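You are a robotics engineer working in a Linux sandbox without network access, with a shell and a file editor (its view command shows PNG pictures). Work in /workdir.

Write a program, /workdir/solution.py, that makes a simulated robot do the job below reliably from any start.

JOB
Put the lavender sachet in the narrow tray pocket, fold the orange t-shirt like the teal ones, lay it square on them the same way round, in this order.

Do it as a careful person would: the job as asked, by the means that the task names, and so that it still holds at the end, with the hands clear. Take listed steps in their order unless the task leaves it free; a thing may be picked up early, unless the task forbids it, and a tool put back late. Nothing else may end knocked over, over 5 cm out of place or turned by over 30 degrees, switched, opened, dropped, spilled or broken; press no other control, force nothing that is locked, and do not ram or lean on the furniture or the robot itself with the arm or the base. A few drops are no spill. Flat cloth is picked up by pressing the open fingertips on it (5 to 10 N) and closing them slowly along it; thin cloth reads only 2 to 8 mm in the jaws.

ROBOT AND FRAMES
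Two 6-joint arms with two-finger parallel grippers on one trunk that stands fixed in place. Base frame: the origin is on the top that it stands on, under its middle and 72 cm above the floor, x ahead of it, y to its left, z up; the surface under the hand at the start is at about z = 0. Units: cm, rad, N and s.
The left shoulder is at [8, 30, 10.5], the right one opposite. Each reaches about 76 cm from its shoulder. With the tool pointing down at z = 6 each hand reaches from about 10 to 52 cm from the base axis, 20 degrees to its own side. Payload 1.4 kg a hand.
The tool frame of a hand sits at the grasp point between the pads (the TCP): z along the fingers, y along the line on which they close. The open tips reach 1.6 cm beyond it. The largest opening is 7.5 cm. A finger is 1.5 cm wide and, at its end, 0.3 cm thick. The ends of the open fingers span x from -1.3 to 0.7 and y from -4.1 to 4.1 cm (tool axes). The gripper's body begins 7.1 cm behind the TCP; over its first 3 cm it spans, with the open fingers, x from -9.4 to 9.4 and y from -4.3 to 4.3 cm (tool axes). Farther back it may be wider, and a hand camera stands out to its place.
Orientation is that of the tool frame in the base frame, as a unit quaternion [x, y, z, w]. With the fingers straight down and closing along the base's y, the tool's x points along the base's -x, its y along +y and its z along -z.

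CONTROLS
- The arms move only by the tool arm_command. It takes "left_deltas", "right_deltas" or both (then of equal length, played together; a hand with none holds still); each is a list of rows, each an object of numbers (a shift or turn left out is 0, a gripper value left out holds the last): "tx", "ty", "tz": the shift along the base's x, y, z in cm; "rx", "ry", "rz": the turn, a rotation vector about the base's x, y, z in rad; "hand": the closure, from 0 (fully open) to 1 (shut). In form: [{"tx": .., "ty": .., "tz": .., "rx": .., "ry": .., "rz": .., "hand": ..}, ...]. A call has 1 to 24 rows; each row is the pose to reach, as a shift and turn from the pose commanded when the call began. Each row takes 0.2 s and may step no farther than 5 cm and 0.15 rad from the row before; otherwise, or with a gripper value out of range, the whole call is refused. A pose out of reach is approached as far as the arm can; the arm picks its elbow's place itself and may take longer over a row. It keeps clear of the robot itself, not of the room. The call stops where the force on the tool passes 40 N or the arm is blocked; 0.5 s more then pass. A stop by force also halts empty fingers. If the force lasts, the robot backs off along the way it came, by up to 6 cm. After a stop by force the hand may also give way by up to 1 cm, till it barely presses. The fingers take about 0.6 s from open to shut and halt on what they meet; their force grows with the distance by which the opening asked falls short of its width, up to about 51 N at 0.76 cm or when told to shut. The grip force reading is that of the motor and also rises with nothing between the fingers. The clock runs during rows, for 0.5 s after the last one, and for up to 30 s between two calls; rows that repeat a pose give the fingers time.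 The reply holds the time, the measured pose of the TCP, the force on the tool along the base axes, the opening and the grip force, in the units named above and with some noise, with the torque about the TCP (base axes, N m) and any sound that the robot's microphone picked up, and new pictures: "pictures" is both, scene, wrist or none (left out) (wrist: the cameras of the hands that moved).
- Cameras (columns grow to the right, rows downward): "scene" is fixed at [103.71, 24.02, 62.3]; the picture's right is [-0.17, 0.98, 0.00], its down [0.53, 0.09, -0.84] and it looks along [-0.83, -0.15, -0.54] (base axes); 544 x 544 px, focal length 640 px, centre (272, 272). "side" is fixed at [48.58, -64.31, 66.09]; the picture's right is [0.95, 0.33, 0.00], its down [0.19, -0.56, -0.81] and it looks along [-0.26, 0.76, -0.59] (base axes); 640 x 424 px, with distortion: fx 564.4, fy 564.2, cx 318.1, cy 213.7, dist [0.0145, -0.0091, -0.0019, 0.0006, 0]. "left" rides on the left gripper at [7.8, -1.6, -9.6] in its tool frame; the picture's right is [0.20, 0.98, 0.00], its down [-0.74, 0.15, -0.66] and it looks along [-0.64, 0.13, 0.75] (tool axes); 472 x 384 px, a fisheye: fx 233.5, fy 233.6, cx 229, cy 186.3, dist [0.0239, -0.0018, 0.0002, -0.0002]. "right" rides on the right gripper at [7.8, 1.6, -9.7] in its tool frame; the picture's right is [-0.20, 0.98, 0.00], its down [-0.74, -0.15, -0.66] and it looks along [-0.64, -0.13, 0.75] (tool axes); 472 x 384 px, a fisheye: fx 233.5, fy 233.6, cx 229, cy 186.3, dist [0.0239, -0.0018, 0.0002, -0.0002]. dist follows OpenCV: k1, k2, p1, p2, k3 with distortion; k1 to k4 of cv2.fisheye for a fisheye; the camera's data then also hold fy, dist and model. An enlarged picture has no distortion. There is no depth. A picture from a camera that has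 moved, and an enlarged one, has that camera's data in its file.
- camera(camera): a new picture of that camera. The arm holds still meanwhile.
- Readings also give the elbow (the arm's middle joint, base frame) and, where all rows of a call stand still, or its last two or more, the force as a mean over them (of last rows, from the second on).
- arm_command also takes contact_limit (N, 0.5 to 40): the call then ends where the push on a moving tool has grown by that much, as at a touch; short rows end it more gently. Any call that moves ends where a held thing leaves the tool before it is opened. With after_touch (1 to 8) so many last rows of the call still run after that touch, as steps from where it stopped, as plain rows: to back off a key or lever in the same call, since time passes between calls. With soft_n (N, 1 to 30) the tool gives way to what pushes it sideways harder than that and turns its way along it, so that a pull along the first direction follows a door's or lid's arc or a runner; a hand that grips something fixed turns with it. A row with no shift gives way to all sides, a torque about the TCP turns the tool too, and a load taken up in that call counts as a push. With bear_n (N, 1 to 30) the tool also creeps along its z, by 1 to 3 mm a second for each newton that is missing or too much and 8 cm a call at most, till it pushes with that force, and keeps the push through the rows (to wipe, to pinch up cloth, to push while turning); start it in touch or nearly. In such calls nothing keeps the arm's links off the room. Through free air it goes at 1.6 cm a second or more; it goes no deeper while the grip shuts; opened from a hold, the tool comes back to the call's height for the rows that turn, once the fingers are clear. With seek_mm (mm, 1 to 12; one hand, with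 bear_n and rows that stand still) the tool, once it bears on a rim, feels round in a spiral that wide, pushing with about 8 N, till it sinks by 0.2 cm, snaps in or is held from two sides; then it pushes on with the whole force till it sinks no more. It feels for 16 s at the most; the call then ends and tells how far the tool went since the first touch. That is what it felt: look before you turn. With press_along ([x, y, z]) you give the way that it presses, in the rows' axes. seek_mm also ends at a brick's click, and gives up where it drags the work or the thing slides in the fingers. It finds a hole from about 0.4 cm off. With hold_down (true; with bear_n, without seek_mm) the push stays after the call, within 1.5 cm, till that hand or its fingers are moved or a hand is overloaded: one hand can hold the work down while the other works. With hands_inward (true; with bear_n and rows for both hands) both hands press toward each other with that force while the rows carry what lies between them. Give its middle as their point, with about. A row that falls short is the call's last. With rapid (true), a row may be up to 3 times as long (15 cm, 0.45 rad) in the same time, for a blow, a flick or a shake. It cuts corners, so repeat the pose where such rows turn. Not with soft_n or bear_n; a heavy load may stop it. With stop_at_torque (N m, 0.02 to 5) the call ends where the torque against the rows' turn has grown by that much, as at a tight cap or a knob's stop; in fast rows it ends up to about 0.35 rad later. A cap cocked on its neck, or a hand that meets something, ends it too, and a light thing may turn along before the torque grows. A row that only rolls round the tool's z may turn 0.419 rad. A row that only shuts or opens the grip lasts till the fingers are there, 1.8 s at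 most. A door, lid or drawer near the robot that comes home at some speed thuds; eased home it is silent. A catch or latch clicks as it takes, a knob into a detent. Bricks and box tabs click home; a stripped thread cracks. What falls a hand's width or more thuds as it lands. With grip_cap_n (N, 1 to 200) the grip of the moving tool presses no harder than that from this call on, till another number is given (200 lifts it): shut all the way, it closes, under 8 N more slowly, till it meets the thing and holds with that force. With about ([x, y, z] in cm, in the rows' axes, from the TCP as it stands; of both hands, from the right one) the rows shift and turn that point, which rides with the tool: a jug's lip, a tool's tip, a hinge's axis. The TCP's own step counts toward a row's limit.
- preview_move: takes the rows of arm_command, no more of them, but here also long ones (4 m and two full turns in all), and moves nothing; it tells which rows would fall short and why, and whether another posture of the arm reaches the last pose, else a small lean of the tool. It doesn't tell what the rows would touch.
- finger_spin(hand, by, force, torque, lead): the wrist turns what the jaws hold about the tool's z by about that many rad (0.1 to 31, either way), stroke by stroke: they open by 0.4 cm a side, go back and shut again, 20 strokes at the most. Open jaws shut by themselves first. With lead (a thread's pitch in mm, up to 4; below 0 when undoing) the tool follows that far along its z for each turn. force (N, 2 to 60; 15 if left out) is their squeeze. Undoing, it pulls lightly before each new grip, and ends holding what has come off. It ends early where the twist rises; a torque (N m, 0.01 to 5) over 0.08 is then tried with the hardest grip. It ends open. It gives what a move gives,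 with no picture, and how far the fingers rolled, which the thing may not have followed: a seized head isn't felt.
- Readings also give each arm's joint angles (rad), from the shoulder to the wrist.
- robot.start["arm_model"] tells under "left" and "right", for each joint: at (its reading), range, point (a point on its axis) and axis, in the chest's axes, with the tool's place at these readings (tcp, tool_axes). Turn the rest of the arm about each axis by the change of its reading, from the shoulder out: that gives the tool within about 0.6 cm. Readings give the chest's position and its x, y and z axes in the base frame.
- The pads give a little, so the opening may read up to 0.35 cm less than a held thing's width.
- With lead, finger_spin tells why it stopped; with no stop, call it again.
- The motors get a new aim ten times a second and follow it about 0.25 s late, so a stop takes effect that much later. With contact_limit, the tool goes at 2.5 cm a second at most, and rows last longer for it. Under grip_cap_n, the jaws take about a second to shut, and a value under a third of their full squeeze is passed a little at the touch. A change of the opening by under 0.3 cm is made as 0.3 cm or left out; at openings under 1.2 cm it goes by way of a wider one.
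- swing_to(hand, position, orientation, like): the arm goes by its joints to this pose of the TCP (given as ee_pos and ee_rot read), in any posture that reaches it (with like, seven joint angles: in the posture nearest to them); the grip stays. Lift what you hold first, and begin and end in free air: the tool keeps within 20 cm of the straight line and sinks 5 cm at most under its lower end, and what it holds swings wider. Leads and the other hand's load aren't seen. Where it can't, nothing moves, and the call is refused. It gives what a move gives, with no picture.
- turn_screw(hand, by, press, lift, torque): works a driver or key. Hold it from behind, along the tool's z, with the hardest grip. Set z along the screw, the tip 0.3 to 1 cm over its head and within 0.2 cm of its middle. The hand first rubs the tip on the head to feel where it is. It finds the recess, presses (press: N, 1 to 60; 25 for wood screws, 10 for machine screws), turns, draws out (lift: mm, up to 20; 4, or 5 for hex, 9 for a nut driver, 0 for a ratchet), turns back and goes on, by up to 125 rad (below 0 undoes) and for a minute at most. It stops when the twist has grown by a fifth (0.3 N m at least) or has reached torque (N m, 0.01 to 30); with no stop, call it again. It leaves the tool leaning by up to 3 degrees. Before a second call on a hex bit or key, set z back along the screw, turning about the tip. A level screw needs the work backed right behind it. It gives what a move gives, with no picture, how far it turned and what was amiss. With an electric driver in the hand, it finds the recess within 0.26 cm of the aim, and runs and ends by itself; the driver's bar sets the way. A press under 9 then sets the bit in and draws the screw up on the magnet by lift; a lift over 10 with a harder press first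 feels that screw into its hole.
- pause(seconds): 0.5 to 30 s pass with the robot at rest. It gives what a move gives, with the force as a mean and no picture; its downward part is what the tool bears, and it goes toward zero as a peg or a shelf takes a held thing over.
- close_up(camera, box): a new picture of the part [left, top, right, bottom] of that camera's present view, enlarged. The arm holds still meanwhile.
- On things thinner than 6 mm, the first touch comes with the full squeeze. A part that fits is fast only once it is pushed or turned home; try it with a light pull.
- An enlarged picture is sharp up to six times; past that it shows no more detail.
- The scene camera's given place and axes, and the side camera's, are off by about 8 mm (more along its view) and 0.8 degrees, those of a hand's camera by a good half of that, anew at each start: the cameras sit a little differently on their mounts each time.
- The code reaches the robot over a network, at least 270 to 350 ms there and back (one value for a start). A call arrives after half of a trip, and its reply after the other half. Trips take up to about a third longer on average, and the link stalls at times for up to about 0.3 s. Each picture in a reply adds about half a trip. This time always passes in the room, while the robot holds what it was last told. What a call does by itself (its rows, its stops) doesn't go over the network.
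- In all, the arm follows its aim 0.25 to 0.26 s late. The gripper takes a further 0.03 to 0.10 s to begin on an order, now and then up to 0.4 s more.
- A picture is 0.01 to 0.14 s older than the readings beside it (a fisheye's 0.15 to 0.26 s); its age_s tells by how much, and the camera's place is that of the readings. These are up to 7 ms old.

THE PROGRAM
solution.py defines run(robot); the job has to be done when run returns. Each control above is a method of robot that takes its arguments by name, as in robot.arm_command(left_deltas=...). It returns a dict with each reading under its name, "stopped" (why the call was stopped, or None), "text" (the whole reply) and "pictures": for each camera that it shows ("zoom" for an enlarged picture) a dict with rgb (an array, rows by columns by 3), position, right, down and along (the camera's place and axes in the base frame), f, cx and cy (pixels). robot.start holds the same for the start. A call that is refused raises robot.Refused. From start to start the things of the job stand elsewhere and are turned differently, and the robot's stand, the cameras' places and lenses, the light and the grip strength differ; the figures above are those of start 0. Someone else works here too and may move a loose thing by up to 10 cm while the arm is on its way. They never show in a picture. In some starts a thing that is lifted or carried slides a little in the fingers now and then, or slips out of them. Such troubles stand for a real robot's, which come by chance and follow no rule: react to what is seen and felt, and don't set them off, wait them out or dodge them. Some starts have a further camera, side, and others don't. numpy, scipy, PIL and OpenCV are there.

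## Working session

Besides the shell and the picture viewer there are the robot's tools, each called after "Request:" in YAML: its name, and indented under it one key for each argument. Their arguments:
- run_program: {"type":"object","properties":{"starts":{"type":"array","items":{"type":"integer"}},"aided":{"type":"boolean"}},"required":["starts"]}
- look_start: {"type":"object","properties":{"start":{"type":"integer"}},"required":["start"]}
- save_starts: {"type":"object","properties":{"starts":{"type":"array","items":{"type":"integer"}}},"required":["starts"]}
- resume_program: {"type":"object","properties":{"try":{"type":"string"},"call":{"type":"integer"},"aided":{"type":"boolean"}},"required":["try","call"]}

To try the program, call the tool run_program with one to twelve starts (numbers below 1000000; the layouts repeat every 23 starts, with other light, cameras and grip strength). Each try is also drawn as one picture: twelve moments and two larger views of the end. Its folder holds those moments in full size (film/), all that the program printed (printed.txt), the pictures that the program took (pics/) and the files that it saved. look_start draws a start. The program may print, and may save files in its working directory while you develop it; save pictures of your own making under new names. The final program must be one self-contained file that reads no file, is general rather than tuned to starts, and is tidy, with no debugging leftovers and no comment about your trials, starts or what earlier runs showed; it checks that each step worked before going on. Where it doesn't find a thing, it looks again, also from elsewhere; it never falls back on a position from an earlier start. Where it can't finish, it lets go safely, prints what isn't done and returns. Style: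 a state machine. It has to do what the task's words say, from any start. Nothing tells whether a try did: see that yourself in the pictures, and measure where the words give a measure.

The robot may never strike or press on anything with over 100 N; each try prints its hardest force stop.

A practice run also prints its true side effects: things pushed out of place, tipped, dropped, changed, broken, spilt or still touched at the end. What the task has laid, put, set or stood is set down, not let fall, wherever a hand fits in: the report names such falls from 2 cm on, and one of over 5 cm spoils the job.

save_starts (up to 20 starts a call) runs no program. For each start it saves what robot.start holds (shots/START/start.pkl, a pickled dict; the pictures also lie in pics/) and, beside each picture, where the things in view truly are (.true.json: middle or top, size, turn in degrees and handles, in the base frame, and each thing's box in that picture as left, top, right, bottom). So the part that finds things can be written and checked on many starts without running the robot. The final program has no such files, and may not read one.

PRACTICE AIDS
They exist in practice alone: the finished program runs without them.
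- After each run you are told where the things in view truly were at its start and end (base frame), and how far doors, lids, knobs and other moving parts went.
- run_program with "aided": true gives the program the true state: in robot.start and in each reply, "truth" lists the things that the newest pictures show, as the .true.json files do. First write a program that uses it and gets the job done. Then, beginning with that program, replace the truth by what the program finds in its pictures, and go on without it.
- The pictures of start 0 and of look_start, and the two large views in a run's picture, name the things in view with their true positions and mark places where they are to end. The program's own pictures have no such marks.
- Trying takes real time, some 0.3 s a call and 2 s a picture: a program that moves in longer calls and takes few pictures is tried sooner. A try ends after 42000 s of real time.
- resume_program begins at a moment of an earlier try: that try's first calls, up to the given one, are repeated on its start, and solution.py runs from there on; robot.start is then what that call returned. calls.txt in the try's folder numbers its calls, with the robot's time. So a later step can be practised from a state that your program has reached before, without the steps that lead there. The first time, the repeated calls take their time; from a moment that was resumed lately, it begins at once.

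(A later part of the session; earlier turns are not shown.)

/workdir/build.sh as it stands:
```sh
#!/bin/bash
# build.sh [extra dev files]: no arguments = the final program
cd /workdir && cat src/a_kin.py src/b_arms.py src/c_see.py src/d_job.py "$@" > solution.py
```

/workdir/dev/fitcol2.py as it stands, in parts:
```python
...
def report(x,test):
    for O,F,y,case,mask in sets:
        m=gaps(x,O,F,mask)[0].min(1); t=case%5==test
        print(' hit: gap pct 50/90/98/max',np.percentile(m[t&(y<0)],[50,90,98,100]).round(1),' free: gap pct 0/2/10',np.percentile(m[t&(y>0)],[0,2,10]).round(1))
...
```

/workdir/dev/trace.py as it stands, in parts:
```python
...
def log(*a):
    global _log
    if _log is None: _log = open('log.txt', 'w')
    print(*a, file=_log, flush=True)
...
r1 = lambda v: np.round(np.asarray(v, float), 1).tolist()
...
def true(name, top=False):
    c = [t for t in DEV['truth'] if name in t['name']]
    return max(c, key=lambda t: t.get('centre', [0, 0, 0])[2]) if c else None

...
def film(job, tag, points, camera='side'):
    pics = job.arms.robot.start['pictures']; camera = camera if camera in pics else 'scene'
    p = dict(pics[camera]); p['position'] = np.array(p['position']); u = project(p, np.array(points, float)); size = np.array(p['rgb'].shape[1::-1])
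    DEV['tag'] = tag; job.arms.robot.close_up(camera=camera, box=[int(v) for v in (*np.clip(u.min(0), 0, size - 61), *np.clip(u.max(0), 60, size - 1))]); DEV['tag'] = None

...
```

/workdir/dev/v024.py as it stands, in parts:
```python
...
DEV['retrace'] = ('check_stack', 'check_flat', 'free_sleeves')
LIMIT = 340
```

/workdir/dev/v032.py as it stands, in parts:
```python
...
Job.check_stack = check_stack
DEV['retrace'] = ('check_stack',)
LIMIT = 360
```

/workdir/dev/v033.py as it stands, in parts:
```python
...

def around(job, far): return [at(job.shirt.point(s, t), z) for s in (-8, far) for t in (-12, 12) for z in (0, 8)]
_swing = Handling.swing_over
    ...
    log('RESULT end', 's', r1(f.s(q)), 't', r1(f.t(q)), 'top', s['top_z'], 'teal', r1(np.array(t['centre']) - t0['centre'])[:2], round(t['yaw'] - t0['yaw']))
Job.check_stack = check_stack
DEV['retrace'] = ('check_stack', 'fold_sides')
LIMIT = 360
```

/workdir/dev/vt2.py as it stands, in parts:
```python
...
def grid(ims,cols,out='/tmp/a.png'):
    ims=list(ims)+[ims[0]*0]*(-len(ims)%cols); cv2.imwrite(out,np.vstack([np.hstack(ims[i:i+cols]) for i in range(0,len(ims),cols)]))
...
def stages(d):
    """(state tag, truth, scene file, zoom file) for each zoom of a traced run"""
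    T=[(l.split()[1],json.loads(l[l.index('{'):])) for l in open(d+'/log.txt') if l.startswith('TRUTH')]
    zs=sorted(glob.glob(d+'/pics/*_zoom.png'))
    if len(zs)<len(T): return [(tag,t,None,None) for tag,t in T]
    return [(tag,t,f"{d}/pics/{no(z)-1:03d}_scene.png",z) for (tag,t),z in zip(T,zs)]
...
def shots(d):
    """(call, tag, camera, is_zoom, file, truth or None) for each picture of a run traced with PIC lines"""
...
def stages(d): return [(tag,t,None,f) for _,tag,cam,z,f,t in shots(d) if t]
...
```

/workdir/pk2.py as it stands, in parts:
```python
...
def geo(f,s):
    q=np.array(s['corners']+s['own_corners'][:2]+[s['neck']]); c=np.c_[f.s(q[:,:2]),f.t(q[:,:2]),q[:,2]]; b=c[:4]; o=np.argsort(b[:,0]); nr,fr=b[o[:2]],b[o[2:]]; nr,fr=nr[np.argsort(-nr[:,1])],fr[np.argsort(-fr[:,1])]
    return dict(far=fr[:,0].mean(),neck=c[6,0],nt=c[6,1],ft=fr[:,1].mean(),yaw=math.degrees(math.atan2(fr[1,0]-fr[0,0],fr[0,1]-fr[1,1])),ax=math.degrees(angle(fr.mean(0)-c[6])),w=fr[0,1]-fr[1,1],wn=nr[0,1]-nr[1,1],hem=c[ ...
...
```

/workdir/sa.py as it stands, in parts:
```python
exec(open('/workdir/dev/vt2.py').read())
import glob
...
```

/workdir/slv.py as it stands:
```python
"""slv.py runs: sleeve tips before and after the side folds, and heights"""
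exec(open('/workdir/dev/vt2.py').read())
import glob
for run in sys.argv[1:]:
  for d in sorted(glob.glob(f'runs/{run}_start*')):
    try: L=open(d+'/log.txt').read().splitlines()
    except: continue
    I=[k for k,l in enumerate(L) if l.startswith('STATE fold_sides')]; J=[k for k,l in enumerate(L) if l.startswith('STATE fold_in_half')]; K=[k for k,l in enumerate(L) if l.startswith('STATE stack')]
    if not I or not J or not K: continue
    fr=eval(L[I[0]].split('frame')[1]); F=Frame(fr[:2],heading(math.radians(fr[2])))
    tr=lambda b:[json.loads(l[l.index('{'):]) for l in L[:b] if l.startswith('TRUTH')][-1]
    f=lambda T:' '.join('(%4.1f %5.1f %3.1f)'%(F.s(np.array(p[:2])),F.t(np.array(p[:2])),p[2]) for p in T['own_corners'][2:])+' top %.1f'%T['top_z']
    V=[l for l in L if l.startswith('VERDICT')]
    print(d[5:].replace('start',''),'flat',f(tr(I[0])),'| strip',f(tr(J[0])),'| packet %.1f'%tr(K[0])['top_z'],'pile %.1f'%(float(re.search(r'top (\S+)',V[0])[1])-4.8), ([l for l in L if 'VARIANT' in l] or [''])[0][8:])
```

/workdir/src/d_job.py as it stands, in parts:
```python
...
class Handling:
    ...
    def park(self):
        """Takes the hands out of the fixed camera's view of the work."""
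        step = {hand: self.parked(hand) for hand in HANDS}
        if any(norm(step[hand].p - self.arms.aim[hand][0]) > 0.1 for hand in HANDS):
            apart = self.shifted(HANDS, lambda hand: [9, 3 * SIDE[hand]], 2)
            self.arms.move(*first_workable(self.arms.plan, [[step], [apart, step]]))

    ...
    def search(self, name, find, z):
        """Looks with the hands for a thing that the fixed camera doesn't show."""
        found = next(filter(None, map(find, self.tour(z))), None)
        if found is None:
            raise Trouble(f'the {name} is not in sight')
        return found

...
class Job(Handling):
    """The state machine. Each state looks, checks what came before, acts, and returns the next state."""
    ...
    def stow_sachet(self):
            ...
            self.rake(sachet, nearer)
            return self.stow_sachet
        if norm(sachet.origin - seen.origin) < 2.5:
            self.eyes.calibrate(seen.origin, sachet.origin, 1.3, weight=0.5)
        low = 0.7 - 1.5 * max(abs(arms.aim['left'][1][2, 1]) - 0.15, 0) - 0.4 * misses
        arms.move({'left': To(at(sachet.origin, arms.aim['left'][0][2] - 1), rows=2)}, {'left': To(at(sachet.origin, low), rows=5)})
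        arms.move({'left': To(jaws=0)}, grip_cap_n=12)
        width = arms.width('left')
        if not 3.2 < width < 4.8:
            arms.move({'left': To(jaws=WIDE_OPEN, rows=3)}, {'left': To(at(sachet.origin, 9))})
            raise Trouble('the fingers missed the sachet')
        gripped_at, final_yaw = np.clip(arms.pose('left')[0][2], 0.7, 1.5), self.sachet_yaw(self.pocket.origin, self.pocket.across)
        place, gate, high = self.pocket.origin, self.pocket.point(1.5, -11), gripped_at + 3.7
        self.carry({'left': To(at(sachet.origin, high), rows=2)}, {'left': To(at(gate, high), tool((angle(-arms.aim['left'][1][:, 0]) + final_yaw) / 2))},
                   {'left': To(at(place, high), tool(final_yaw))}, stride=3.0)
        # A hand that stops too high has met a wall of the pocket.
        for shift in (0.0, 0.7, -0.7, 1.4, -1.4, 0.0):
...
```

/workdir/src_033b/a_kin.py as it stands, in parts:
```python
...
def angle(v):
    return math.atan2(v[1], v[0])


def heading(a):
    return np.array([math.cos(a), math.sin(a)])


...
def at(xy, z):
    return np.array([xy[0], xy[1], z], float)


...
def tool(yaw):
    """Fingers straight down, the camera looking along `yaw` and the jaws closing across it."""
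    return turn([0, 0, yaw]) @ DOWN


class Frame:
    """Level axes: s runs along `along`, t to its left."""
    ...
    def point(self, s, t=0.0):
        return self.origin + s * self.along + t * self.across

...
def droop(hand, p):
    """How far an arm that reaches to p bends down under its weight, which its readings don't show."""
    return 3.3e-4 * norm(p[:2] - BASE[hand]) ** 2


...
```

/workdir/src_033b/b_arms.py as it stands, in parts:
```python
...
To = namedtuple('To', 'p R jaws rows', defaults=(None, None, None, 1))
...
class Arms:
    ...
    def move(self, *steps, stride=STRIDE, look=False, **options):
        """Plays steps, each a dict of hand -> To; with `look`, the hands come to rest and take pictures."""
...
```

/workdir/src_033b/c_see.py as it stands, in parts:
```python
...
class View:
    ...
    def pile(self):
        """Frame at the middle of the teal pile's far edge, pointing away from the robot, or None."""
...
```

```bash
cd /workdir && sed -i 's/if not 3.2 < width < 4.8:/if not 1.7 < width < 4.8:/' src/d_job.py && cp -r src src_035 && python - <<'E'
exec(open('/workdir/dev/vt2.py').read())
ims=[]
for d in ('031_start327','031_start336','031_start339','032_start364','031_start332','031_start330'):
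    S=shots('runs/'+d); z=[x for x in S if x[1]=='end']
    im=cv2.imread(z[-1][4]); h,w=im.shape[:2]; im=im[int(.12*h):int(.85*h),int(.12*w):int(.92*w)]
    s=500/max(im.shape[:2]); im=cv2.resize(im,None,fx=s,fy=s,interpolation=cv2.INTER_CUBIC); c=np.zeros((500,500,3),np.uint8); c[:im.shape[0],:im.shape[1]]=im[:500,:500]
    cv2.putText(c,d,(5,20),0,0.6,(255,255,255),2); ims.append(c)
grid(ims,3)
E
cat dev/vt2.py
```

```text
"""helpers for offline vision tests (src version)"""
import sys,glob,json,re,time,pickle,os
for f in ('a_kin','b_arms','c_see'): exec(open(f'/workdir/src/{f}.py').read())
EDGE={0:62,1:62,2:62,3:62,4:62,5:67,6:62,7:62,8:62,9:60,10:67,11:62,12:62,13:59,14:62,15:54.5,16:67,17:62,18:59,19:62,20:62,21:62,22:62}
ORDER=[6,7,9,11,13,14,16,17,18,19,21,22]
def things(n): return json.load(open(f'/workdir/shots/{n%23}/pics/000_scene.true.json'))['things']
def thing(n,name): return max((t for t in things(n) if name in t['name']),key=lambda t:t.get('centre',[0,0,0])[2])
def tablemask(n):
    t=thing(n,'laundry tray'); f=Frame(t['centre'][:2],heading(math.radians(t['yaw']-90)))
    return (GRID[...,0]>9)&(GRID[...,0]<EDGE[n%23]-1.5)&(f.t(GRID)<-13)&(f.t(GRID)>-80)
def pic(f):
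    c=json.load(open(f[:-4]+'.json')); c['rgb']=cv2.imread(f)[:,:,::-1].copy()
    for k in('position','right','down','along'): c[k]=np.array(c[k])
    return c
def tip(c,h):
    s=SIDE[h]; C=np.array([[.2*s,.98,0],[-.74,.15*s,-.66],[-.64,.13*s,.75]]); R=np.array([c['right'],c['down'],c['along']]).T@C
    U,_,V=np.linalg.svd(R); R=U@V
    return c['position']+R@[-7.8,1.6*s,11.25],R
_m={}
def handview(n,f,z):
    h='left' if 'left' in os.path.basename(f) else 'right'; c=pic(f); p,R=tip(c,h); d=os.path.dirname(f)
    if (d,h) not in _m:
        c0=pic(f'{d}/000_{h}.png'); e=mount_error(c0,*tip(c0,h),7.5); _m[d,h]=np.zeros(3) if e is None else e
    c['position']=c['position']+R@_m[d,h]; return View(c,z,p)
def draw(v,centre,reach,mask=None,pts=(),text='',size=None,polys=()):
    im=(np.clip(v.rgb,0,1)*255).astype(np.uint8)[:,:,::-1].copy(); im[~v.seen]//=3
    px=lambda p:tuple(int(round(x)) for x in ((np.asarray(p)[:2]-CORNER)*SCALE)[::-1])
    if mask is not None: cv2.drawContours(im,cv2.findContours(mask.astype(np.uint8),cv2.RETR_LIST,cv2.CHAIN_APPROX_NONE)[0],-1,(255,0,0),1)
    for P,col in polys: cv2.polylines(im,[np.array([px(p) for p in P])],True,col,1)
    for p,col in pts:
        if p is not None: cv2.circle(im,px(p),2,col,-1)
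    r=int(reach*SCALE); c=px(centre); im=cv2.copyMakeBorder(im,300,300,300,300,0)[c[1]+300-r:c[1]+300+r,c[0]+300-r:c[0]+300+r][::-1,::-1].copy()
    if size: im=cv2.resize(im,(size,size),interpolation=cv2.INTER_AREA if size<2*r else cv2.INTER_LINEAR)
    cv2.putText(im,text,(2,11),0,.4,(0,0,0),3); cv2.putText(im,text,(2,11),0,.4,(255,255,255),1); return im
def rect(f,size): return [f.point(a*size[0]/2,b*size[1]/2) for a,b in((1,1),(1,-1),(-1,-1),(-1,1))]
def grid(ims,cols,out='/tmp/a.png'):
    ims=list(ims)+[ims[0]*0]*(-len(ims)%cols); cv2.imwrite(out,np.vstack([np.hstack(ims[i:i+cols]) for i in range(0,len(ims),cols)]))
def truths(d): return {l.split()[1]:json.loads(l[l.index('{'):]) for l in open(d+'/log.txt') if l.startswith('TRUTH')}
no=lambda f:int(os.path.basename(f)[:3])
def stages(d):
    """(state tag, truth, scene file, zoom file) for each zoom of a traced run"""
    T=[(l.split()[1],json.loads(l[l.index('{'):])) for l in open(d+'/log.txt') if l.startswith('TRUTH')]
    zs=sorted(glob.glob(d+'/pics/*_zoom.png'))
    if len(zs)<len(T): return [(tag,t,None,None) for tag,t in T]
    return [(tag,t,f"{d}/pics/{no(z)-1:03d}_scene.png",z) for (tag,t),z in zip(T,zs)]
def pictures(d):
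    """(state, camera, file) for each picture the program asked for, from the log"""
    L=open(d+'/log.txt').read().splitlines(); st=None; out=[]
    files={c:[f for f in sorted(glob.glob(d+f'/pics/*_{c}.png')) if no(f)>0] for c in('left','right','scene')}
    for l in L:
        if l.startswith('STATE'): st=l.split()[1]
        m=re.search(r' (scene|left|right|right/left|left/right)$',l) if l.startswith('[') else None
        if m:
            for c in m[1].split('/'):
                if files[c]: out.append((st,c,files[c].pop(0)))
    return out
def shots(d):
    """(call, tag, camera, is_zoom, file, truth or None) for each picture of a run traced with PIC lines"""
    L=open(d+'/log.txt').read().splitlines(); files={}; out=[]
    for i,l in enumerate(L):
        if l.startswith('  PIC'):
            _,call,tag,cam,*names=l.split()
            for nm in names:
                fs=files.setdefault(nm,[f for f in sorted(glob.glob(d+f'/pics/*_{nm}.png')) if no(f)>0])
                t=json.loads(L[i+1][L[i+1].index('{'):]) if i+1<len(L) and L[i+1].startswith('TRUTH') else None
                if fs: out.append((int(call),tag,cam if nm=='zoom' else nm,nm=='zoom',fs.pop(0),t))
    return out
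def stages(d): return [(tag,t,None,f) for _,tag,cam,z,f,t in shots(d) if t]
DROOP=3.3e-4
def stages(d):
    S=[(tag,t,None,f) for _,tag,cam,z,f,t in shots(d) if t]
    return S or [(l.split()[1],json.loads(l[l.index('{'):]),None,None) for l in open(d+'/log.txt') if l.startswith('TRUTH')]
```

View /tmp/a.png

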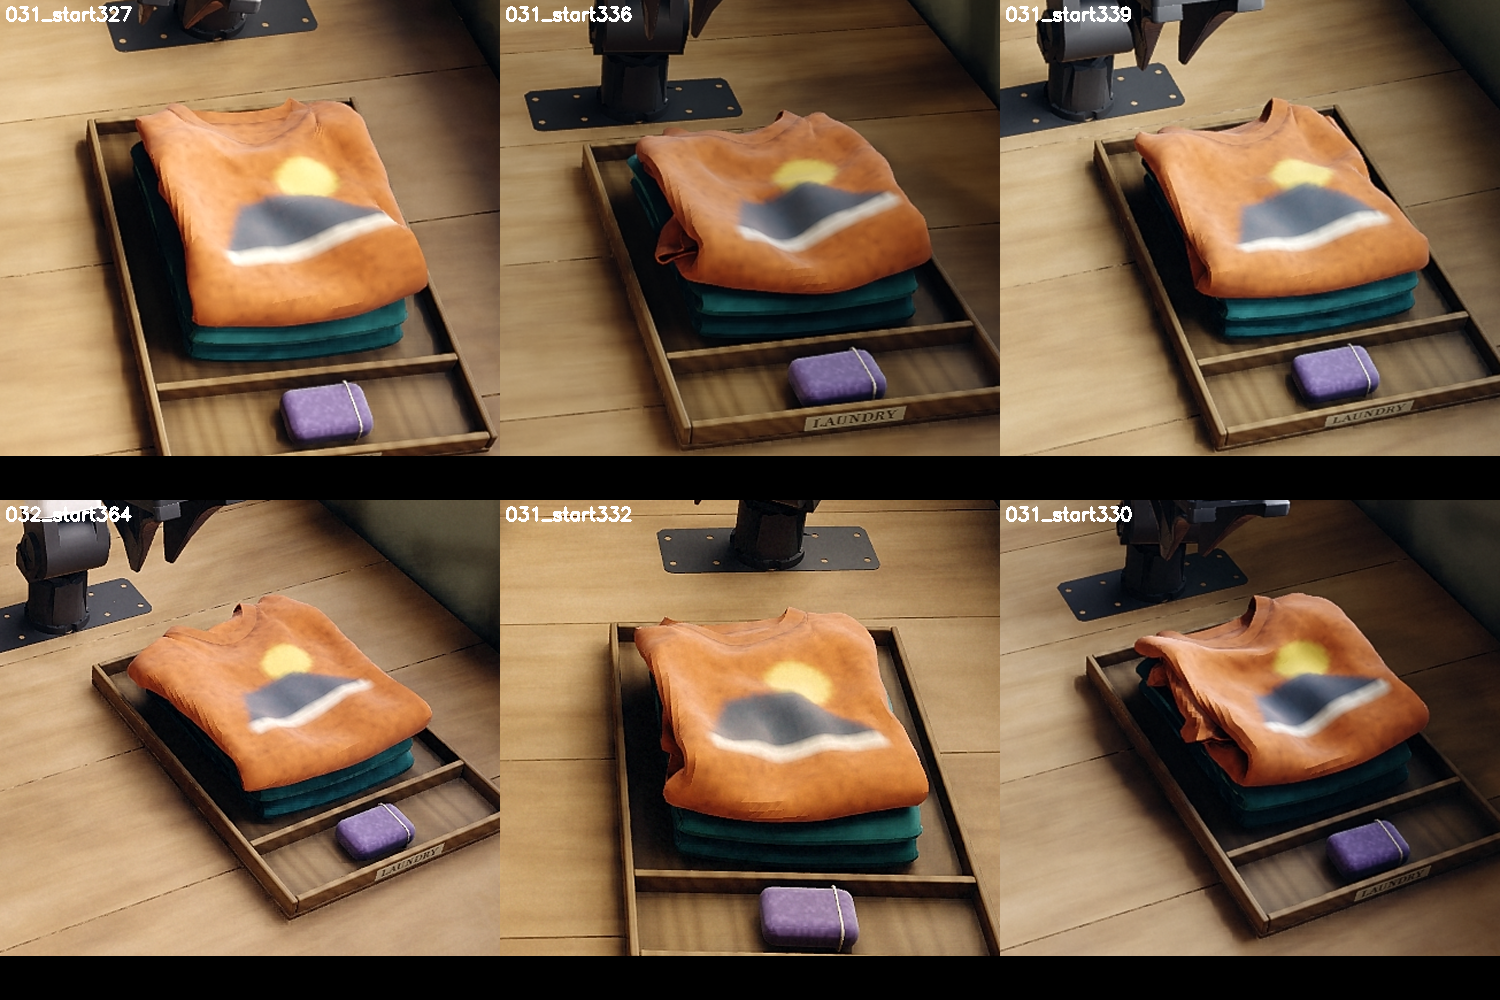

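```bash
cd /workdir && for r in 024 025 026 027 028 029 030 031 032 033; do echo "== $r ($(ls -d runs/${r}_start* | wc -l))"; grep -H -E "^TROUBLE|^CRASH|^STOP" runs/${r}_start*/log.txt | grep -v "start378" | sed 's/runs\/[0-9]*_start//; s/\/log.txt//' | cut -c1-130 | awk '{c[$0]++} END{for(k in c) print "  ",c[k],k}' | sort -k2 ; done
```

```text
== 024 (12)
   1 111:TROUBLE fold_in_half the fingers close on nothing
   1 127:STOP
   1 127:TROUBLE fold_in_half the fingers close on nothing
   2 21:TROUBLE fold_in_half the fingers close on nothing
   3 2:TROUBLE fold_in_half the fingers close on nothing
   1 9:TROUBLE stow_sachet the sachet is no longer where it was seen
== 025 (12)
   1 114:TROUBLE stow_sachet stopped in row 10 (left hand): the held thing left the tool; the commanded pose is now the measured one
   3 114:TROUBLE stow_sachet the sachet is no longer where it was seen
   1 15:TROUBLE fold_sides the controller broke the call off; the robot may have moved
== 026 (12)
   1 114:STOP
   1 200:STOP
   1 201:STOP
   1 202:STOP
   1 203:STOP
   1 204:STOP
   1 205:STOP
   1 206:STOP
   1 207:STOP
   1 208:STOP
   1 208:TROUBLE stow_sachet the fingers missed the sachet
   1 209:STOP
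   1 210:STOP
== 027 (12)
   4 19:TROUBLE stack the fingers missed some layers of the folded shirt
== 028 (12)
   1 18:TROUBLE unfold the left hand cannot reach [ 5.6 -3.5 -1.3]
   4 1:TROUBLE stack the fingers missed some layers of the folded shirt
   1 1:TROUBLE unfold stopped in row 10 (left hand): the force on the tool passed its limit at 45 N (the readings are from after the st
   1 9:TROUBLE fold_in_half stopped in row 4 (right hand): the arm was blocked (arm near the robot's body); the commanded pose is now t
== 029 (12)
   1 18:TROUBLE fold_in_half stopped in row 6 (right hand): the arm was blocked (arm near the robot's body); the commanded pose is now 
   1 21:CRASH Traceback (most recent call last):
   1 21:TROUBLE stack the controller broke the call off; the robot may have moved
   1 7:CRASH Traceback (most recent call last):
   1 7:TROUBLE stack the controller broke the call off; the robot may have moved
   4 9:TROUBLE check_fold the right hand cannot reach [ 16.  -23.2  12.8]
== 030 (12)
   4 299:TROUBLE check_flat the shirt's sides don't show
   1 299:TROUBLE spread_by_hem the fingers close on nothing
   2 299:TROUBLE spread_by_hem the right hand cannot work at [ 13.3 -35.6  -0.5]
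   1 299:TROUBLE spread_by_hem the right hand cannot work at [ 13.6 -35.5  -0.5]
== 031 (12)
   1 325:TROUBLE fold_in_half the fingers close on nothing
   4 325:TROUBLE stack the teal pile doesn't show from close by
   1 342:TROUBLE stack the fingers missed some layers of the folded shirt
== 032 (12)
== 033 (12)
   1 376:TROUBLE stack the fingers missed some layers of the folded shirt
```

```bash
cd /workdir && for d in runs/03[0-3]_start*; do f=$d/log.txt; [ -f $f ] && echo "${d#runs/} hem$(grep -c '^STATE spread_by_hem' $f) sides$(grep -c '^STATE fold_sides' $f) half$(grep -c '^STATE fold_in_half' $f) stack$(grep -c '^STATE stack' $f) fault$(grep -c FAULT $f) $(tail -1 $d/printed.txt | cut -c1-30)"; done | awk '!($2=="hem1" && $3=="sides5" && $4=="half1" && $5=="stack1" && $6=="fault0" && $7=="Done.")' | grep -v "^033.*hem1 sides[5-9] half1 stack1 fault0 Done"
```

```text
030_start299 hem4 sides0 half0 stack0 fault1 Not done: fold the t-shirt; la
030_start312 hem1 sides5 half1 stack1 fault0 Not done: lay it on the pile
030_start321 hem1 sides5 half1 stack1 fault0 Not done: lay it on the pile
031_start325 hem1 sides6 half1 stack4 fault1 Not done: lay it on the pile
031_start342 hem1 sides5 half1 stack2 fault0 Done.
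032_start345 hem1 sides5 half1 stack1 fault0 Not done: lay it on the pile
032_start346 hem1 sides5 half1 stack1 fault0 Not done: lay it on the pile
032_start363 hem1 sides0 half0 stack0 fault0 
032_start366 hem1 sides5 half1 stack1 fault1 Done.
032_start367 hem1 sides0 half0 stack0 fault0 
033_start376 hem1 sides7 half1 stack2 fault0 Done.
033_start378 hem0 sides0 half0 stack0 fault0 Not done: put the sachet in th
033_start379 hem1 sides6 half1 stack1 fault0 Not done: lay it on the pile
033_start382 hem1 sides7 half1 stack1 fault1 Done.
```

```bash
cd /workdir && cat dev/v032.py | head -20 && python - <<'E'
s=open('/workdir/dev/v033.py').read()
s=s[s.index('def around(job'):]
s=s.replace("DEV['retrace'] = ('check_stack', 'fold_sides')","DEV['retrace'] = ('check_stack',)").replace("LIMIT = 360","LIMIT = 340")
s=s.replace('''Job.check_stack = check_stack''','''    def report(tag):
        self.park(); mid = Frame(self.pile.point(-11.5), self.pile.along)
        film(self, tag, [at(mid.point(a, b), z) for a in (-15, 15) for b in (-13, 13) for z in (2, 11)], self.eyes.fixed)
        t, s = true('teal'), true('orange'); q = np.array(s['corners'] + [s['neck']])[:, :2]
        log('RESULT', tag, 's', r1(f.s(q)), 't', r1(f.t(q)), 'top', s['top_z'], 'cz', s['centre'][2], 'teal', r1(np.array(t['centre']) - t0['centre'])[:2], round(t['yaw'] - t0['yaw']))
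    if self.arms.reading['time_s'] > 290: return
    mid, yaw, steps = Frame(self.pile.point(-11.5), self.pile.along), angle(self.pile.along), []
    for a, b, turned in ((6.5, 3.5, 0), (6.5, -3.5, 0), (1, -6, 1.3), (1, 6, 1.3)):
        xy = mid.point(a, b); R = tool(yaw + turned)
        steps += [{'left': To(at(xy, 11.5), R, 6.0)}, {'left': To(at(xy, 5.4 + droop('left', xy)), R, 6.0, 4)}, {'left': To()}, {'left': To(at(xy, 11.5), R, 6.0, 2)}]
    self.arms.move(*steps); report('patted')
Job.check_stack = check_stack''')
open('/workdir/dev/v036.py','w').write('\n'+s)
E
./build.sh dev/trace.py dev/v036.py && OMP_NUM_THREADS=1 timeout 500 python dev/mock2.py 1 2 15 17 2>&1 | tail -8; grep -h -E "RESULT|CRASH|TROUBLE" /tmp/mock/start{1,2,15,17}/log.txt | cut -c1-160
```

```text
def around(job, far): return [at(job.shirt.point(s, t), z) for s in (-8, far) for t in (-12, 12) for z in (0, 8)]
_swing = Handling.swing_over
def swing_over(self, landings, *a, **k):
    if len(landings) == 2: film(self, 'drawn', around(self, 44), self.eyes.fixed)
    _swing(self, landings, *a, **k)
    if len(landings) == 2:
        log('  LAND', *(f'{h[0]} {r1(self.arms.aim[h][0])} {att(self.arms.aim[h][1])}' for h in HANDS)); film(self, 'landed', around(self, 22), self.eyes.fixed)
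Handling.swing_over = swing_over

_draw = Job.draw_out
def draw_out(self, collar):
    before = self.shirt; f = _draw(self, collar)
    log('  DRAW by', r1(before.s(f.origin) - collar + SHIRT_LENGTH), 'hem', r1(f.origin), *(f'{h[0]} {r1(self.arms.aim[h][0])} {att(self.arms.aim[h][1])}' for h in HANDS)); return f
Job.draw_out = draw_out

_off = Handling.keep_off_tray
def keep_off_tray(self, grip, margin):
    o = grip.offset; _off(self, grip, margin)
    if norm(np.atleast_1d(grip.offset - o)) > 0: log('  OFFTRAY', r1(grip.offset - o))
1 sim 226 cpu 14 piled {} Done.
2 sim 228 cpu 13 piled {} Done.
15 sim 234 cpu 13 piled {} Done.
17 sim 231 cpu 13 piled {} Done.
RESULT end s [0.6, 20.3, 22.1, 3.9, 2.5] t [-47.7, -58.0, -52.7, -39.4, -49.5] top 11.1 teal [0.0, 0.0] 0
RESULT patted s [0.6, 20.3, 22.1, 3.9, 2.5] t [-47.7, -58.0, -52.7, -39.4, -49.5] top 11.1 cz 3.2 teal [0.0, 0.0] 0
RESULT end s [-7.0, 11.4, 13.8, -2.6, -5.3] t [-48.6, -61.2, -56.1, -40.7, -50.5] top 11.1 teal [0.0, 0.0] 0
RESULT patted s [-7.0, 11.4, 13.8, -2.6, -5.3] t [-48.6, -61.2, -56.1, -40.7, -50.5] top 11.1 cz 3.2 teal [0.0, 0.0] 0
RESULT end s [-1.1, 18.4, 20.4, 2.5, 0.8] t [-45.6, -56.3, -50.9, -37.4, -47.4] top 11.1 teal [0.0, 0.0] 0
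RESULT patted s [-1.1, 18.4, 20.4, 2.5, 0.8] t [-45.6, -56.3, -50.9, -37.4, -47.4] top 11.1 cz 3.2 teal [0.0, 0.0] 0
RESULT end s [0.2, 15.9, 19.2, 6.1, 1.6] t [-43.8, -59.7, -55.2, -37.0, -46.2] top 11.1 teal [0.0, 0.0] 0
RESULT patted s [0.2, 15.9, 19.2, 6.1, 1.6] t [-43.8, -59.7, -55.2, -37.0, -46.2] top 11.1 cz 3.2 teal [0.0, 0.0] 0
```

Request:
run_program:
  starts: [415,416,421,423,427,429,430,431,432,433,435,436]
  aided: true

```text
start 415: the simulator could not run this start; take another

start 416: the program ran to its end; ended at 272 s after 99 calls; force stops 0; side effects: none; picture: runs/036_start416/film.png
truly, at the start (base frame, cm): lavender sachet middle [51.3, 0.7, 1.1], turned 85.0 degrees; narrow tray pocket top [47.5, 21.4, 0.6], turned 92.0 degrees; orange t-shirt middle [36.3, -31.3, 3.2], its own corners (two of the hem, then the upper outer ends) [[44.1, -29.8, 0.1], [37.0, -31.5, 0.1], [30.1, -22.1, 0.1], [42.8, -38.2, 0.1]], the middle of its top edge [27.7, -30.1, 0.5], 20% lying open; folded teal t-shirt middle [31.2, 20.6, 3.7], turned 92.0 degrees; laundry tray middle [34.3, 20.9, 1.2], turned 92.0 degrees; folded teal t-shirt middle [30.7, 20.9, 1.6], turned 91.0 degrees
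truly, at the end (base frame, cm): lavender sachet middle [47.3, 21.7, 1.7], turned 91.0 degrees; narrow tray pocket top [47.5, 21.3, 0.6], turned 92.0 degrees; orange t-shirt middle [31.6, 20.4, 6.2], its own corners (two of the hem, then the upper outer ends) [[23.4, 16.3, 6.5], [27.3, 19.2, 6.2], [31.7, 26.0, 6.7], [27.8, 14.7, 5.8]], the middle of its top edge [20.3, 20.1, 4.9], 28% lying open; folded teal t-shirt middle [31.1, 20.6, 3.7], turned 92.0 degrees; folded teal t-shirt middle [30.6, 20.9, 1.6], turned 91.0 degrees; laundry tray middle [34.3, 20.9, 1.2], turned 92.0 degrees
Done.

start 421: the simulator could not run this start; take another

start 423: the simulator could not run this start; take another

start 427: the simulator could not run this start; take another

start 429: the simulator could not run this start; take another

start 430: the simulator could not run this start; take another

start 431: the simulator could not run this start; take another

start 432: the simulator could not run this start; take another

start 433: the simulator could not run this start; take another

start 435: the simulator could not run this start; take another

start 436: the program ran to its end; ended at 251 s after 95 calls; force stops 0; side effects: none; picture: runs/036_start436/film.png
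truly, at the start (base frame, cm): lavender sachet middle [50.1, 0.7, 1.1], turned 96.0 degrees; narrow tray pocket top [45.2, 21.8, 0.6], turned 95.0 degrees; orange t-shirt middle [37.5, -30.7, 3.2], its own corners (two of the hem, then the upper outer ends) [[45.4, -30.0, 0.1], [38.2, -31.1, 0.1], [32.2, -21.1, 0.1], [43.3, -38.2, 0.1]], the middle of its top edge [29.1, -28.8, 0.5], 21% lying open; laundry tray middle [32.0, 20.7, 1.2], turned 95.0 degrees; folded teal t-shirt middle [28.9, 20.2, 3.7], turned 95.0 degrees; folded teal t-shirt middle [28.4, 20.2, 1.6], turned 94.0 degrees
truly, at the end (base frame, cm): lavender sachet middle [45.0, 21.4, 1.7], turned 90.0 degrees; narrow tray pocket top [45.2, 21.8, 0.6], turned 95.0 degrees; orange t-shirt middle [30.7, 19.5, 6.1], its own corners (two of the hem, then the upper outer ends) [[22.8, 16.8, 5.6], [23.5, 18.0, 6.2], [27.1, 19.8, 5.9], [32.6, 12.5, 5.6]], the middle of its top edge [19.4, 18.7, 4.9], 26% lying open; folded teal t-shirt middle [28.9, 20.2, 3.7], turned 95.0 degrees; folded teal t-shirt middle [28.4, 20.2, 1.6], turned 94.0 degrees; laundry tray middle [32.0, 20.7, 1.2], turned 95.0 degrees
Done.
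```

```bash
cd /workdir && for n in 415 416 421 423 427 429 430 431 432 433 435 436; do d=runs/036_start$n; echo "== $n $(ls $d 2>/dev/null | tr '\n' ' ')"; [ -f $d/log.txt ] && { grep '^STATE' $d/log.txt | tail -1 | cut -c1-60; grep '^\[' $d/log.txt | tail -1 | cut -c1-110; grep -E "RESULT|TROUBLE|CRASH" $d/log.txt | cut -c1-170; ls -l --time-style=+%H:%M $d/log.txt | awk '{print $6}'; }; done; free -m; df -h /workdir /tmp | tail -2
```

```text
== 415 log.txt pics printed.txt solution.py 
STATE take_first_sleeve frame None
[46.5 real 528] n13 gap5.5 l cmd[29.1, -4.3, -0.9] at[29.5, -5.1, 0.3] Fz5.1 w0.27 
15:40
== 416 calls.txt film film.png log.txt pics printed.txt solution.py 
STATE check_stack frame [22.0, -11.2, -3.2]
[271.1 real 10] n12 gap39.5 l cmd[26.0, 14.1, 19.0] at[26.1, 14.5, 18.8] Fz-4.9 w6.0 r cmd[26.0, -37.9, 19.0] 
RESULT end s [-9.2, -11.6, 9.6, 8.7, -10.7] t [9.1, -7.6, -10.0, 9.9, -0.1] top 9.2 teal [-0.1, 0.0] 0
RESULT patted s [-10.1, -11.6, 9.7, 8.4, -10.8] t [8.5, -7.6, -10.0, 10.6, -0.1] top 8.6 cz 6.2 teal [-0.1, 0.0] 0
17:19
== 421 log.txt pics printed.txt solution.py 
STATE take_first_sleeve frame None
[45.9 real 446] n13 gap12.0 l cmd[25.1, -15.1, -0.9] at[25.8, -16.1, 0.5] Fz5.5 w0.27 
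15:41
== 423 log.txt pics printed.txt solution.py 
STATE take_first_sleeve frame None
[41.9 real 25] n24 gap8.8 l cmd[27.0, -14.9, 4.8] at[27.0, -14.7, 5.4] Fz-0.3 w3.89 left
15:34
== 427 log.txt pics printed.txt solution.py 
STATE take_first_sleeve frame None
[43.6 real 29] n22 gap10.2 l cmd[29.4, 3.2, 4.8] at[29.5, 3.1, 5.4] Fz1.6 w4.0 left
15:31
== 429 log.txt pics printed.txt solution.py 
STATE take_first_sleeve frame None
[62.5 real 26] n22 gap12.4 l cmd[28.1, 5.8, 4.8] at[28.2, 5.8, 5.3] Fz1.8 w3.91 left
15:36
== 430 log.txt pics printed.txt solution.py 
STATE take_first_sleeve frame None
[46.4 real 463] n13 gap9.5 l cmd[23.3, -15.4, -0.9] at[24.1, -16.4, 0.9] Fz2.7 w0.25 
15:41
== 431 log.txt pics printed.txt solution.py 
STATE take_first_sleeve frame None
[48.0 real 559] n13 gap10.3 l cmd[33.3, 1.6, -0.9] at[33.6, 1.0, -0.2] Fz3.1 w0.33 
15:40
== 432 log.txt pics printed.txt solution.py 
STATE take_first_sleeve frame None
[47.5 real 554] n13 gap6.7 l cmd[21.1, -12.3, -0.9] at[21.7, -12.8, 0.4] Fz2.1 w0.27 
15:40
== 433 log.txt pics printed.txt solution.py 
STATE take_first_sleeve frame None
[48.6 real 453] n13 gap9.5 l cmd[30.9, 2.7, -0.9] at[31.6, 1.7, 0.2] Fz4.7 w0.32 
15:41
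== 435 log.txt pics printed.txt solution.py 
STATE take_first_sleeve frame None
[45.9 real 507] n13 gap9.1 l cmd[21.7, -19.1, -0.9] at[22.2, -20.2, 1.4] Fz3.1 w0.31 
15:42
== 436 calls.txt film film.png log.txt pics printed.txt solution.py 
STATE check_stack frame [22.0, -12.2, -5.8]
[250.9 real 11] n12 gap39.5 l cmd[26.0, 14.0, 19.0] at[26.1, 14.1, 18.9] Fz-4.9 w5.97 r cmd[26.0, -38.0, 19.0]
RESULT end s [-9.3, -9.2, 11.2, 10.6, -9.5] t [8.6, -8.3, -9.1, 7.2, -0.7] top 9.0 teal [0.0, 0.0] 0
RESULT patted s [-9.7, -9.5, 11.2, 10.7, -9.6] t [8.6, -8.2, -9.1, 7.2, -0.7] top 8.3 cz 6.1 teal [0.0, 0.0] 0
17:15
               total        used        free      shared  buff/cache   available
Mem:            3984         277        3792          13          77        3707
Swap:              0           0           0
/dev/vda        252G  3.8G   78G   5% /
/dev/vda        252G  3.8G   78G   5% /
```

```bash
cd /workdir && python - <<'E'
exec(open('/workdir/dev/vt2.py').read())
ims=[]
for d in ('036_start416','036_start436'):
    S=shots('runs/'+d)
    for tag in ('check_fold','end','patted'):
        z=[x for x in S if x[1]==tag and x[3]]
        im=cv2.imread(z[-1][4]); h,w=im.shape[:2]
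        if tag=='end': im=im[int(.15*h):int(.85*h),int(.15*w):int(.92*w)]
        s=480/max(im.shape[:2]); im=cv2.resize(im,None,fx=s,fy=s,interpolation=cv2.INTER_CUBIC); c=np.zeros((480,480,3),np.uint8); c[:im.shape[0],:im.shape[1]]=im[:480,:480]
        cv2.putText(c,d[-3:]+' '+tag,(5,20),0,0.6,(255,255,255),2); ims.append(c)
grid(ims,3)
E
python pk2.py 036 416 436; python slv.py 036; for n in 416 436; do grep -A12 "RESULT end" runs/036_start$n/log.txt | grep '^\[' | cut -c1-120; done
```

```text
416 table neck -3.8 far 17.5 hem 2.2 n2f 21.4 w 20.3/16.5 top4.1 yaw  4 ax  1 | seen -3.9 19.5 pile -0.1 hands 4.7>-2.5(cmd-2.9) t-1.0 yaw2>-3 FOLD[] | end neck-10.7 far  9.1 n2f 19.8 ctr -0.9 t -0.1 -0.1 w 19.9/16.7 yaw  3 ax  0 top9.2
436 table neck -3.4 far 18.0 hem 0.8 n2f 21.5 w 16.6/15.4 top4.3 yaw  2 ax  1 | seen -3.1 18.2 pile  0.2 hands 5.1>-1.4(cmd-1.9) t-1.7 yaw1>-3 FOLD[] | end neck -9.5 far 10.9 n2f 20.4 ctr  0.6 t -0.7 -1.0 w 16.3/17.0 yaw  2 ax -1 top9.0
036_416 flat (28.1  16.5 0.5) (31.4 -15.0 0.1) top 3.4 | strip (26.6   5.8 2.1) (29.9  -5.3 2.0) top 4.2 | packet 4.1 pile 3.8 
036_436 flat (31.5  16.8 0.1) (31.5 -16.8 0.1) top 3.1 | strip (28.6   2.6 1.7) (28.1  -3.2 2.5) top 4.3 | packet 4.3 pile 3.5 
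[260.1 real 49] n24 gap43.6 l cmd[37.7, 17.2, 5.8] at[37.9, 17.3, 6.4] Fz2.4 w6.0 
[265.8 real 68] n24 gap37.5 l cmd[31.9, 26.4, 10.0] at[32.1, 26.4, 10.1] Fz2.2 w6.0 
[267.9 real 39] n6 gap48.0 l cmd[31.9, 26.4, 11.5] at[31.8, 26.4, 11.0] Fz-2.8 w6.0 
[271.1 real 10] n12 gap39.5 l cmd[26.0, 14.1, 19.0] at[26.1, 14.5, 18.8] Fz-4.9 w6.0 r cmd[26.0, -37.9, 19.0] at[25.8, -
[239.9 real 58] n24 gap42.9 l cmd[35.8, 17.2, 5.7] at[36.1, 17.2, 6.4] Fz2.5 w5.97 
[245.6 real 93] n24 gap37.0 l cmd[29.5, 26.1, 10.0] at[29.6, 26.2, 10.0] Fz1.8 w5.97 
[247.6 real 37] n6 gap46.9 l cmd[29.5, 26.1, 11.5] at[29.3, 26.2, 10.9] Fz-2.6 w5.97 
[250.9 real 11] n12 gap39.5 l cmd[26.0, 14.0, 19.0] at[26.1, 14.1, 18.9] Fz-4.9 w5.97 r cmd[26.0, -38.0, 19.0] at[25.8, 
```

View /tmp/a.png

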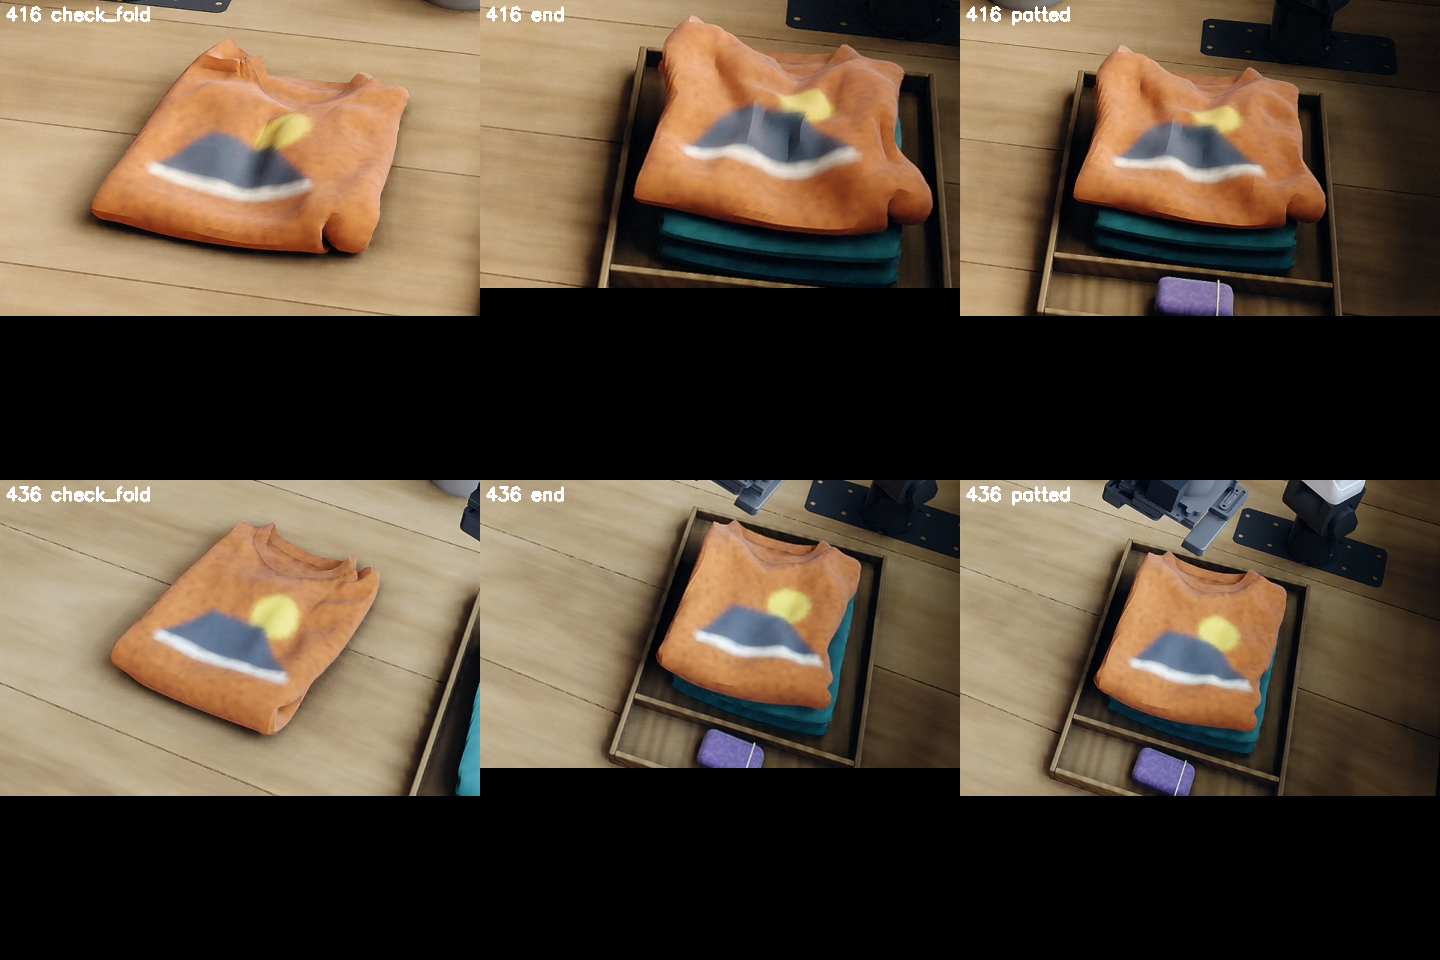

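```bash
cd /workdir && cat > lat.py <<'E'
"""lateral placement regression"""
exec(open('/workdir/pk2.py').read().split("if __name__")[0])
rows=[]
for d in sorted(sum((glob.glob(f'runs/{r}_start*') for r in sys.argv[1:]),[])):
    try:
        L=open(d+'/log.txt').read().splitlines(); E=json.loads([l for l in L if l.startswith('END')][-1][4:])
        ii=[k for k,l in enumerate(L) if l.startswith('STATE stack')]
        if len(ii)!=1 or any(l.startswith('TROUBLE stack') for l in L): continue
        i=ii[-1]; fr=eval(L[i].split('frame')[1]); S=Frame(fr[:2],heading(math.radians(fr[2])))
        t=max((t for t in E if 'teal' in t['name']),key=lambda t:t['centre'][2]); P=Frame(t['centre'][:2],heading(math.radians(t['yaw']-90)))
        st=stages(d); ta=[x for x in st if x[0]=='check_fold'][-1][1]; a=geo(S,ta); tb=[x for x in st if x[0]=='end'][0][1]; b=geo(P,tb)
        ex=[eval(l.split('extents')[1]) for l in L[i:] if 'extents' in l]
        G=[(eval(re.search(r'GRIP \w+ (\[.*?\])',l)[1]),eval(re.search(r'moved (\[.*?\])',l)[1])) for l in L[i:] if 'GRIP' in l][:2]
        W=[l for l in L[i:] if l.startswith('[') and 'l cmd' in l and 'r cmd' in l and re.search(r'w[01]\.\d+ r',l)][:5]
        H=lambda l,f,k='at':np.array([[f.s(np.array(eval(p))[:2]),f.t(np.array(eval(p))[:2])] for p in re.findall(k+r'(\[.*?\])',l)])
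        h0,h1,c1=H(W[0],S),H(W[-1],P),H(W[-1],P,'cmd')
        pe=re.search(r's (\S+) t (\S+) yaw (\S+)',[l for l in L if 'PILE err' in l][-1])
        rows.append(dict(d=d[5:],whole=(ex[0][2]+ex[0][3])/2,held=(ex[1][2]+ex[1][3])/2,corr=np.mean([np.array(m)@S.across for _,m in G]),h0=h0[:,1].mean(),h1=h1[:,1].mean(),c1=c1[:,1].mean(),
            pt=float(pe[2]),pyaw=float(pe[3]),py=P.origin[1],tft=a['ft'],tnt=a['nt'],tc=S.t(np.array(ta['centre'][:2])),ft=b['ft'],nt=b['nt'],c=P.t(np.array(tb['centre'][:2])),w=b['w'],tw=a['w'],
            sw=ex[0][3]-ex[0][2], far=b['far'],neck=b['neck'],seen_near=ex[0][0],seen_far=ex[0][1],tfar=a['far'],tneck=a['neck'],h0s=h0[:,0].mean(),h1s=h1[:,0].mean(),ps=float(pe[1]),
            lc=max(b['fr'][0,1],b['nr'][0,1]),rc=min(b['fr'][1,1],b['nr'][1,1]),ax=b['ax'],tax=a['ax'],yaw=b['yaw'],tyaw=a['yaw']))
    except Exception as e: pass
D={k:np.array([r[k] for r in rows]) for k in rows[0]}
def fit(y,*xs):
    Y=eval(y,{},D); X=np.c_[np.ones(len(Y)),np.array([eval(x,{},D) for x in xs]).reshape(len(xs),len(Y)).T]; c=np.linalg.lstsq(X,Y,rcond=None)[0]; r=Y-X@c; s=r.std(ddof=X.shape[1]); se=s*np.sqrt(np.diag(np.linalg.inv(X.T@X)))
    print(f'{y}: mean {Y.mean():.2f} sd {Y.std():.2f} -> {s:.2f} |',*(f'{n} {v:.2f}±{e:.2f}' for n,v,e in zip(('1',)+xs,c,se)))
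if __name__=='__main__':
    print(len(rows))
    fit('(lc+rc)/2','whole','held','corr','pt','py-30'); fit('c','whole','held','corr','pt','py-30'); fit('ft','whole','held','corr','pt','py-30'); fit('nt','whole','held','corr','pt','py-30')
    fit('(lc+rc)/2-h1','whole','held','corr'); fit('(lc+rc)/2-h1','tc-h0'); fit('ft-h1','tft-h0'); fit('h1+(whole+held)/2','pt','py-30'); fit('tc-h0','whole','held','corr'); fit('tft-h0','whole','held','corr')
    fit('ax','tax','pyaw','py-30'); fit('yaw','tyaw','pyaw','py-30'); fit('w','tw'); fit('w','sw'); fit('pt'); fit('whole'); fit('held'); fit('corr')
E
python lat.py 029 030 031 032 033 036
```

```text
52
(lc+rc)/2: mean 0.17 sd 0.75 -> 0.69 | 1 0.31±0.10 whole 0.23±0.28 held -0.49±0.26 corr -0.77±0.35 pt 0.89±0.28 py-30 0.01±0.01
c: mean -0.06 sd 0.62 -> 0.56 | 1 0.06±0.08 whole -0.26±0.23 held -0.21±0.21 corr -0.57±0.28 pt 0.47±0.23 py-30 -0.00±0.01
ft: mean 0.21 sd 0.82 -> 0.78 | 1 0.35±0.12 whole 0.12±0.32 held -0.42±0.29 corr -0.66±0.39 pt 0.90±0.32 py-30 0.01±0.02
nt: mean -0.42 sd 1.21 -> 1.20 | 1 -0.32±0.18 whole -0.37±0.50 held -0.12±0.45 corr -0.17±0.60 pt -0.00±0.49 py-30 -0.05±0.02
(lc+rc)/2-h1: mean 0.45 sd 0.83 -> 0.74 | 1 0.36±0.11 whole 0.53±0.30 held 0.01±0.27 corr -0.62±0.34
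(lc+rc)/2-h1: mean 0.45 sd 0.83 -> 0.69 | 1 0.36±0.10 tc-h0 0.58±0.11
ft-h1: mean 0.49 sd 0.87 -> 0.64 | 1 0.28±0.09 tft-h0 0.60±0.09
h1+(whole+held)/2: mean -0.09 sd 0.45 -> 0.27 | 1 -0.00±0.04 pt 1.02±0.11 py-30 -0.01±0.00
tc-h0: mean 0.16 sd 0.84 -> 0.62 | 1 0.03±0.09 whole 0.25±0.25 held 0.38±0.23 corr -1.01±0.29
tft-h0: mean 0.35 sd 1.00 -> 0.71 | 1 0.18±0.10 whole 0.58±0.29 held 0.31±0.26 corr -1.03±0.33
ax: mean 1.83 sd 3.40 -> 2.34 | 1 -0.12±0.50 tax 0.71±0.12 pyaw 1.45±0.45 py-30 0.14±0.04
yaw: mean 1.07 sd 4.03 -> 3.74 | 1 0.34±0.79 tyaw 0.52±0.16 pyaw 0.71±0.71 py-30 -0.06±0.07
w: mean 18.58 sd 1.57 -> 0.78 | 1 1.79±1.33 tw 0.90±0.07
w: mean 18.58 sd 1.57 -> 1.20 | 1 4.02±2.32 sw 0.74±0.12
pt: mean -0.08 sd 0.35 -> 0.35 | 1 -0.08±0.05
whole: mean 0.16 sd 0.62 -> 0.63 | 1 0.16±0.09
held: mean 0.22 sd 0.69 -> 0.70 | 1 0.22±0.10
corr: mean -0.01 sd 0.32 -> 0.32 | 1 -0.01±0.04
```

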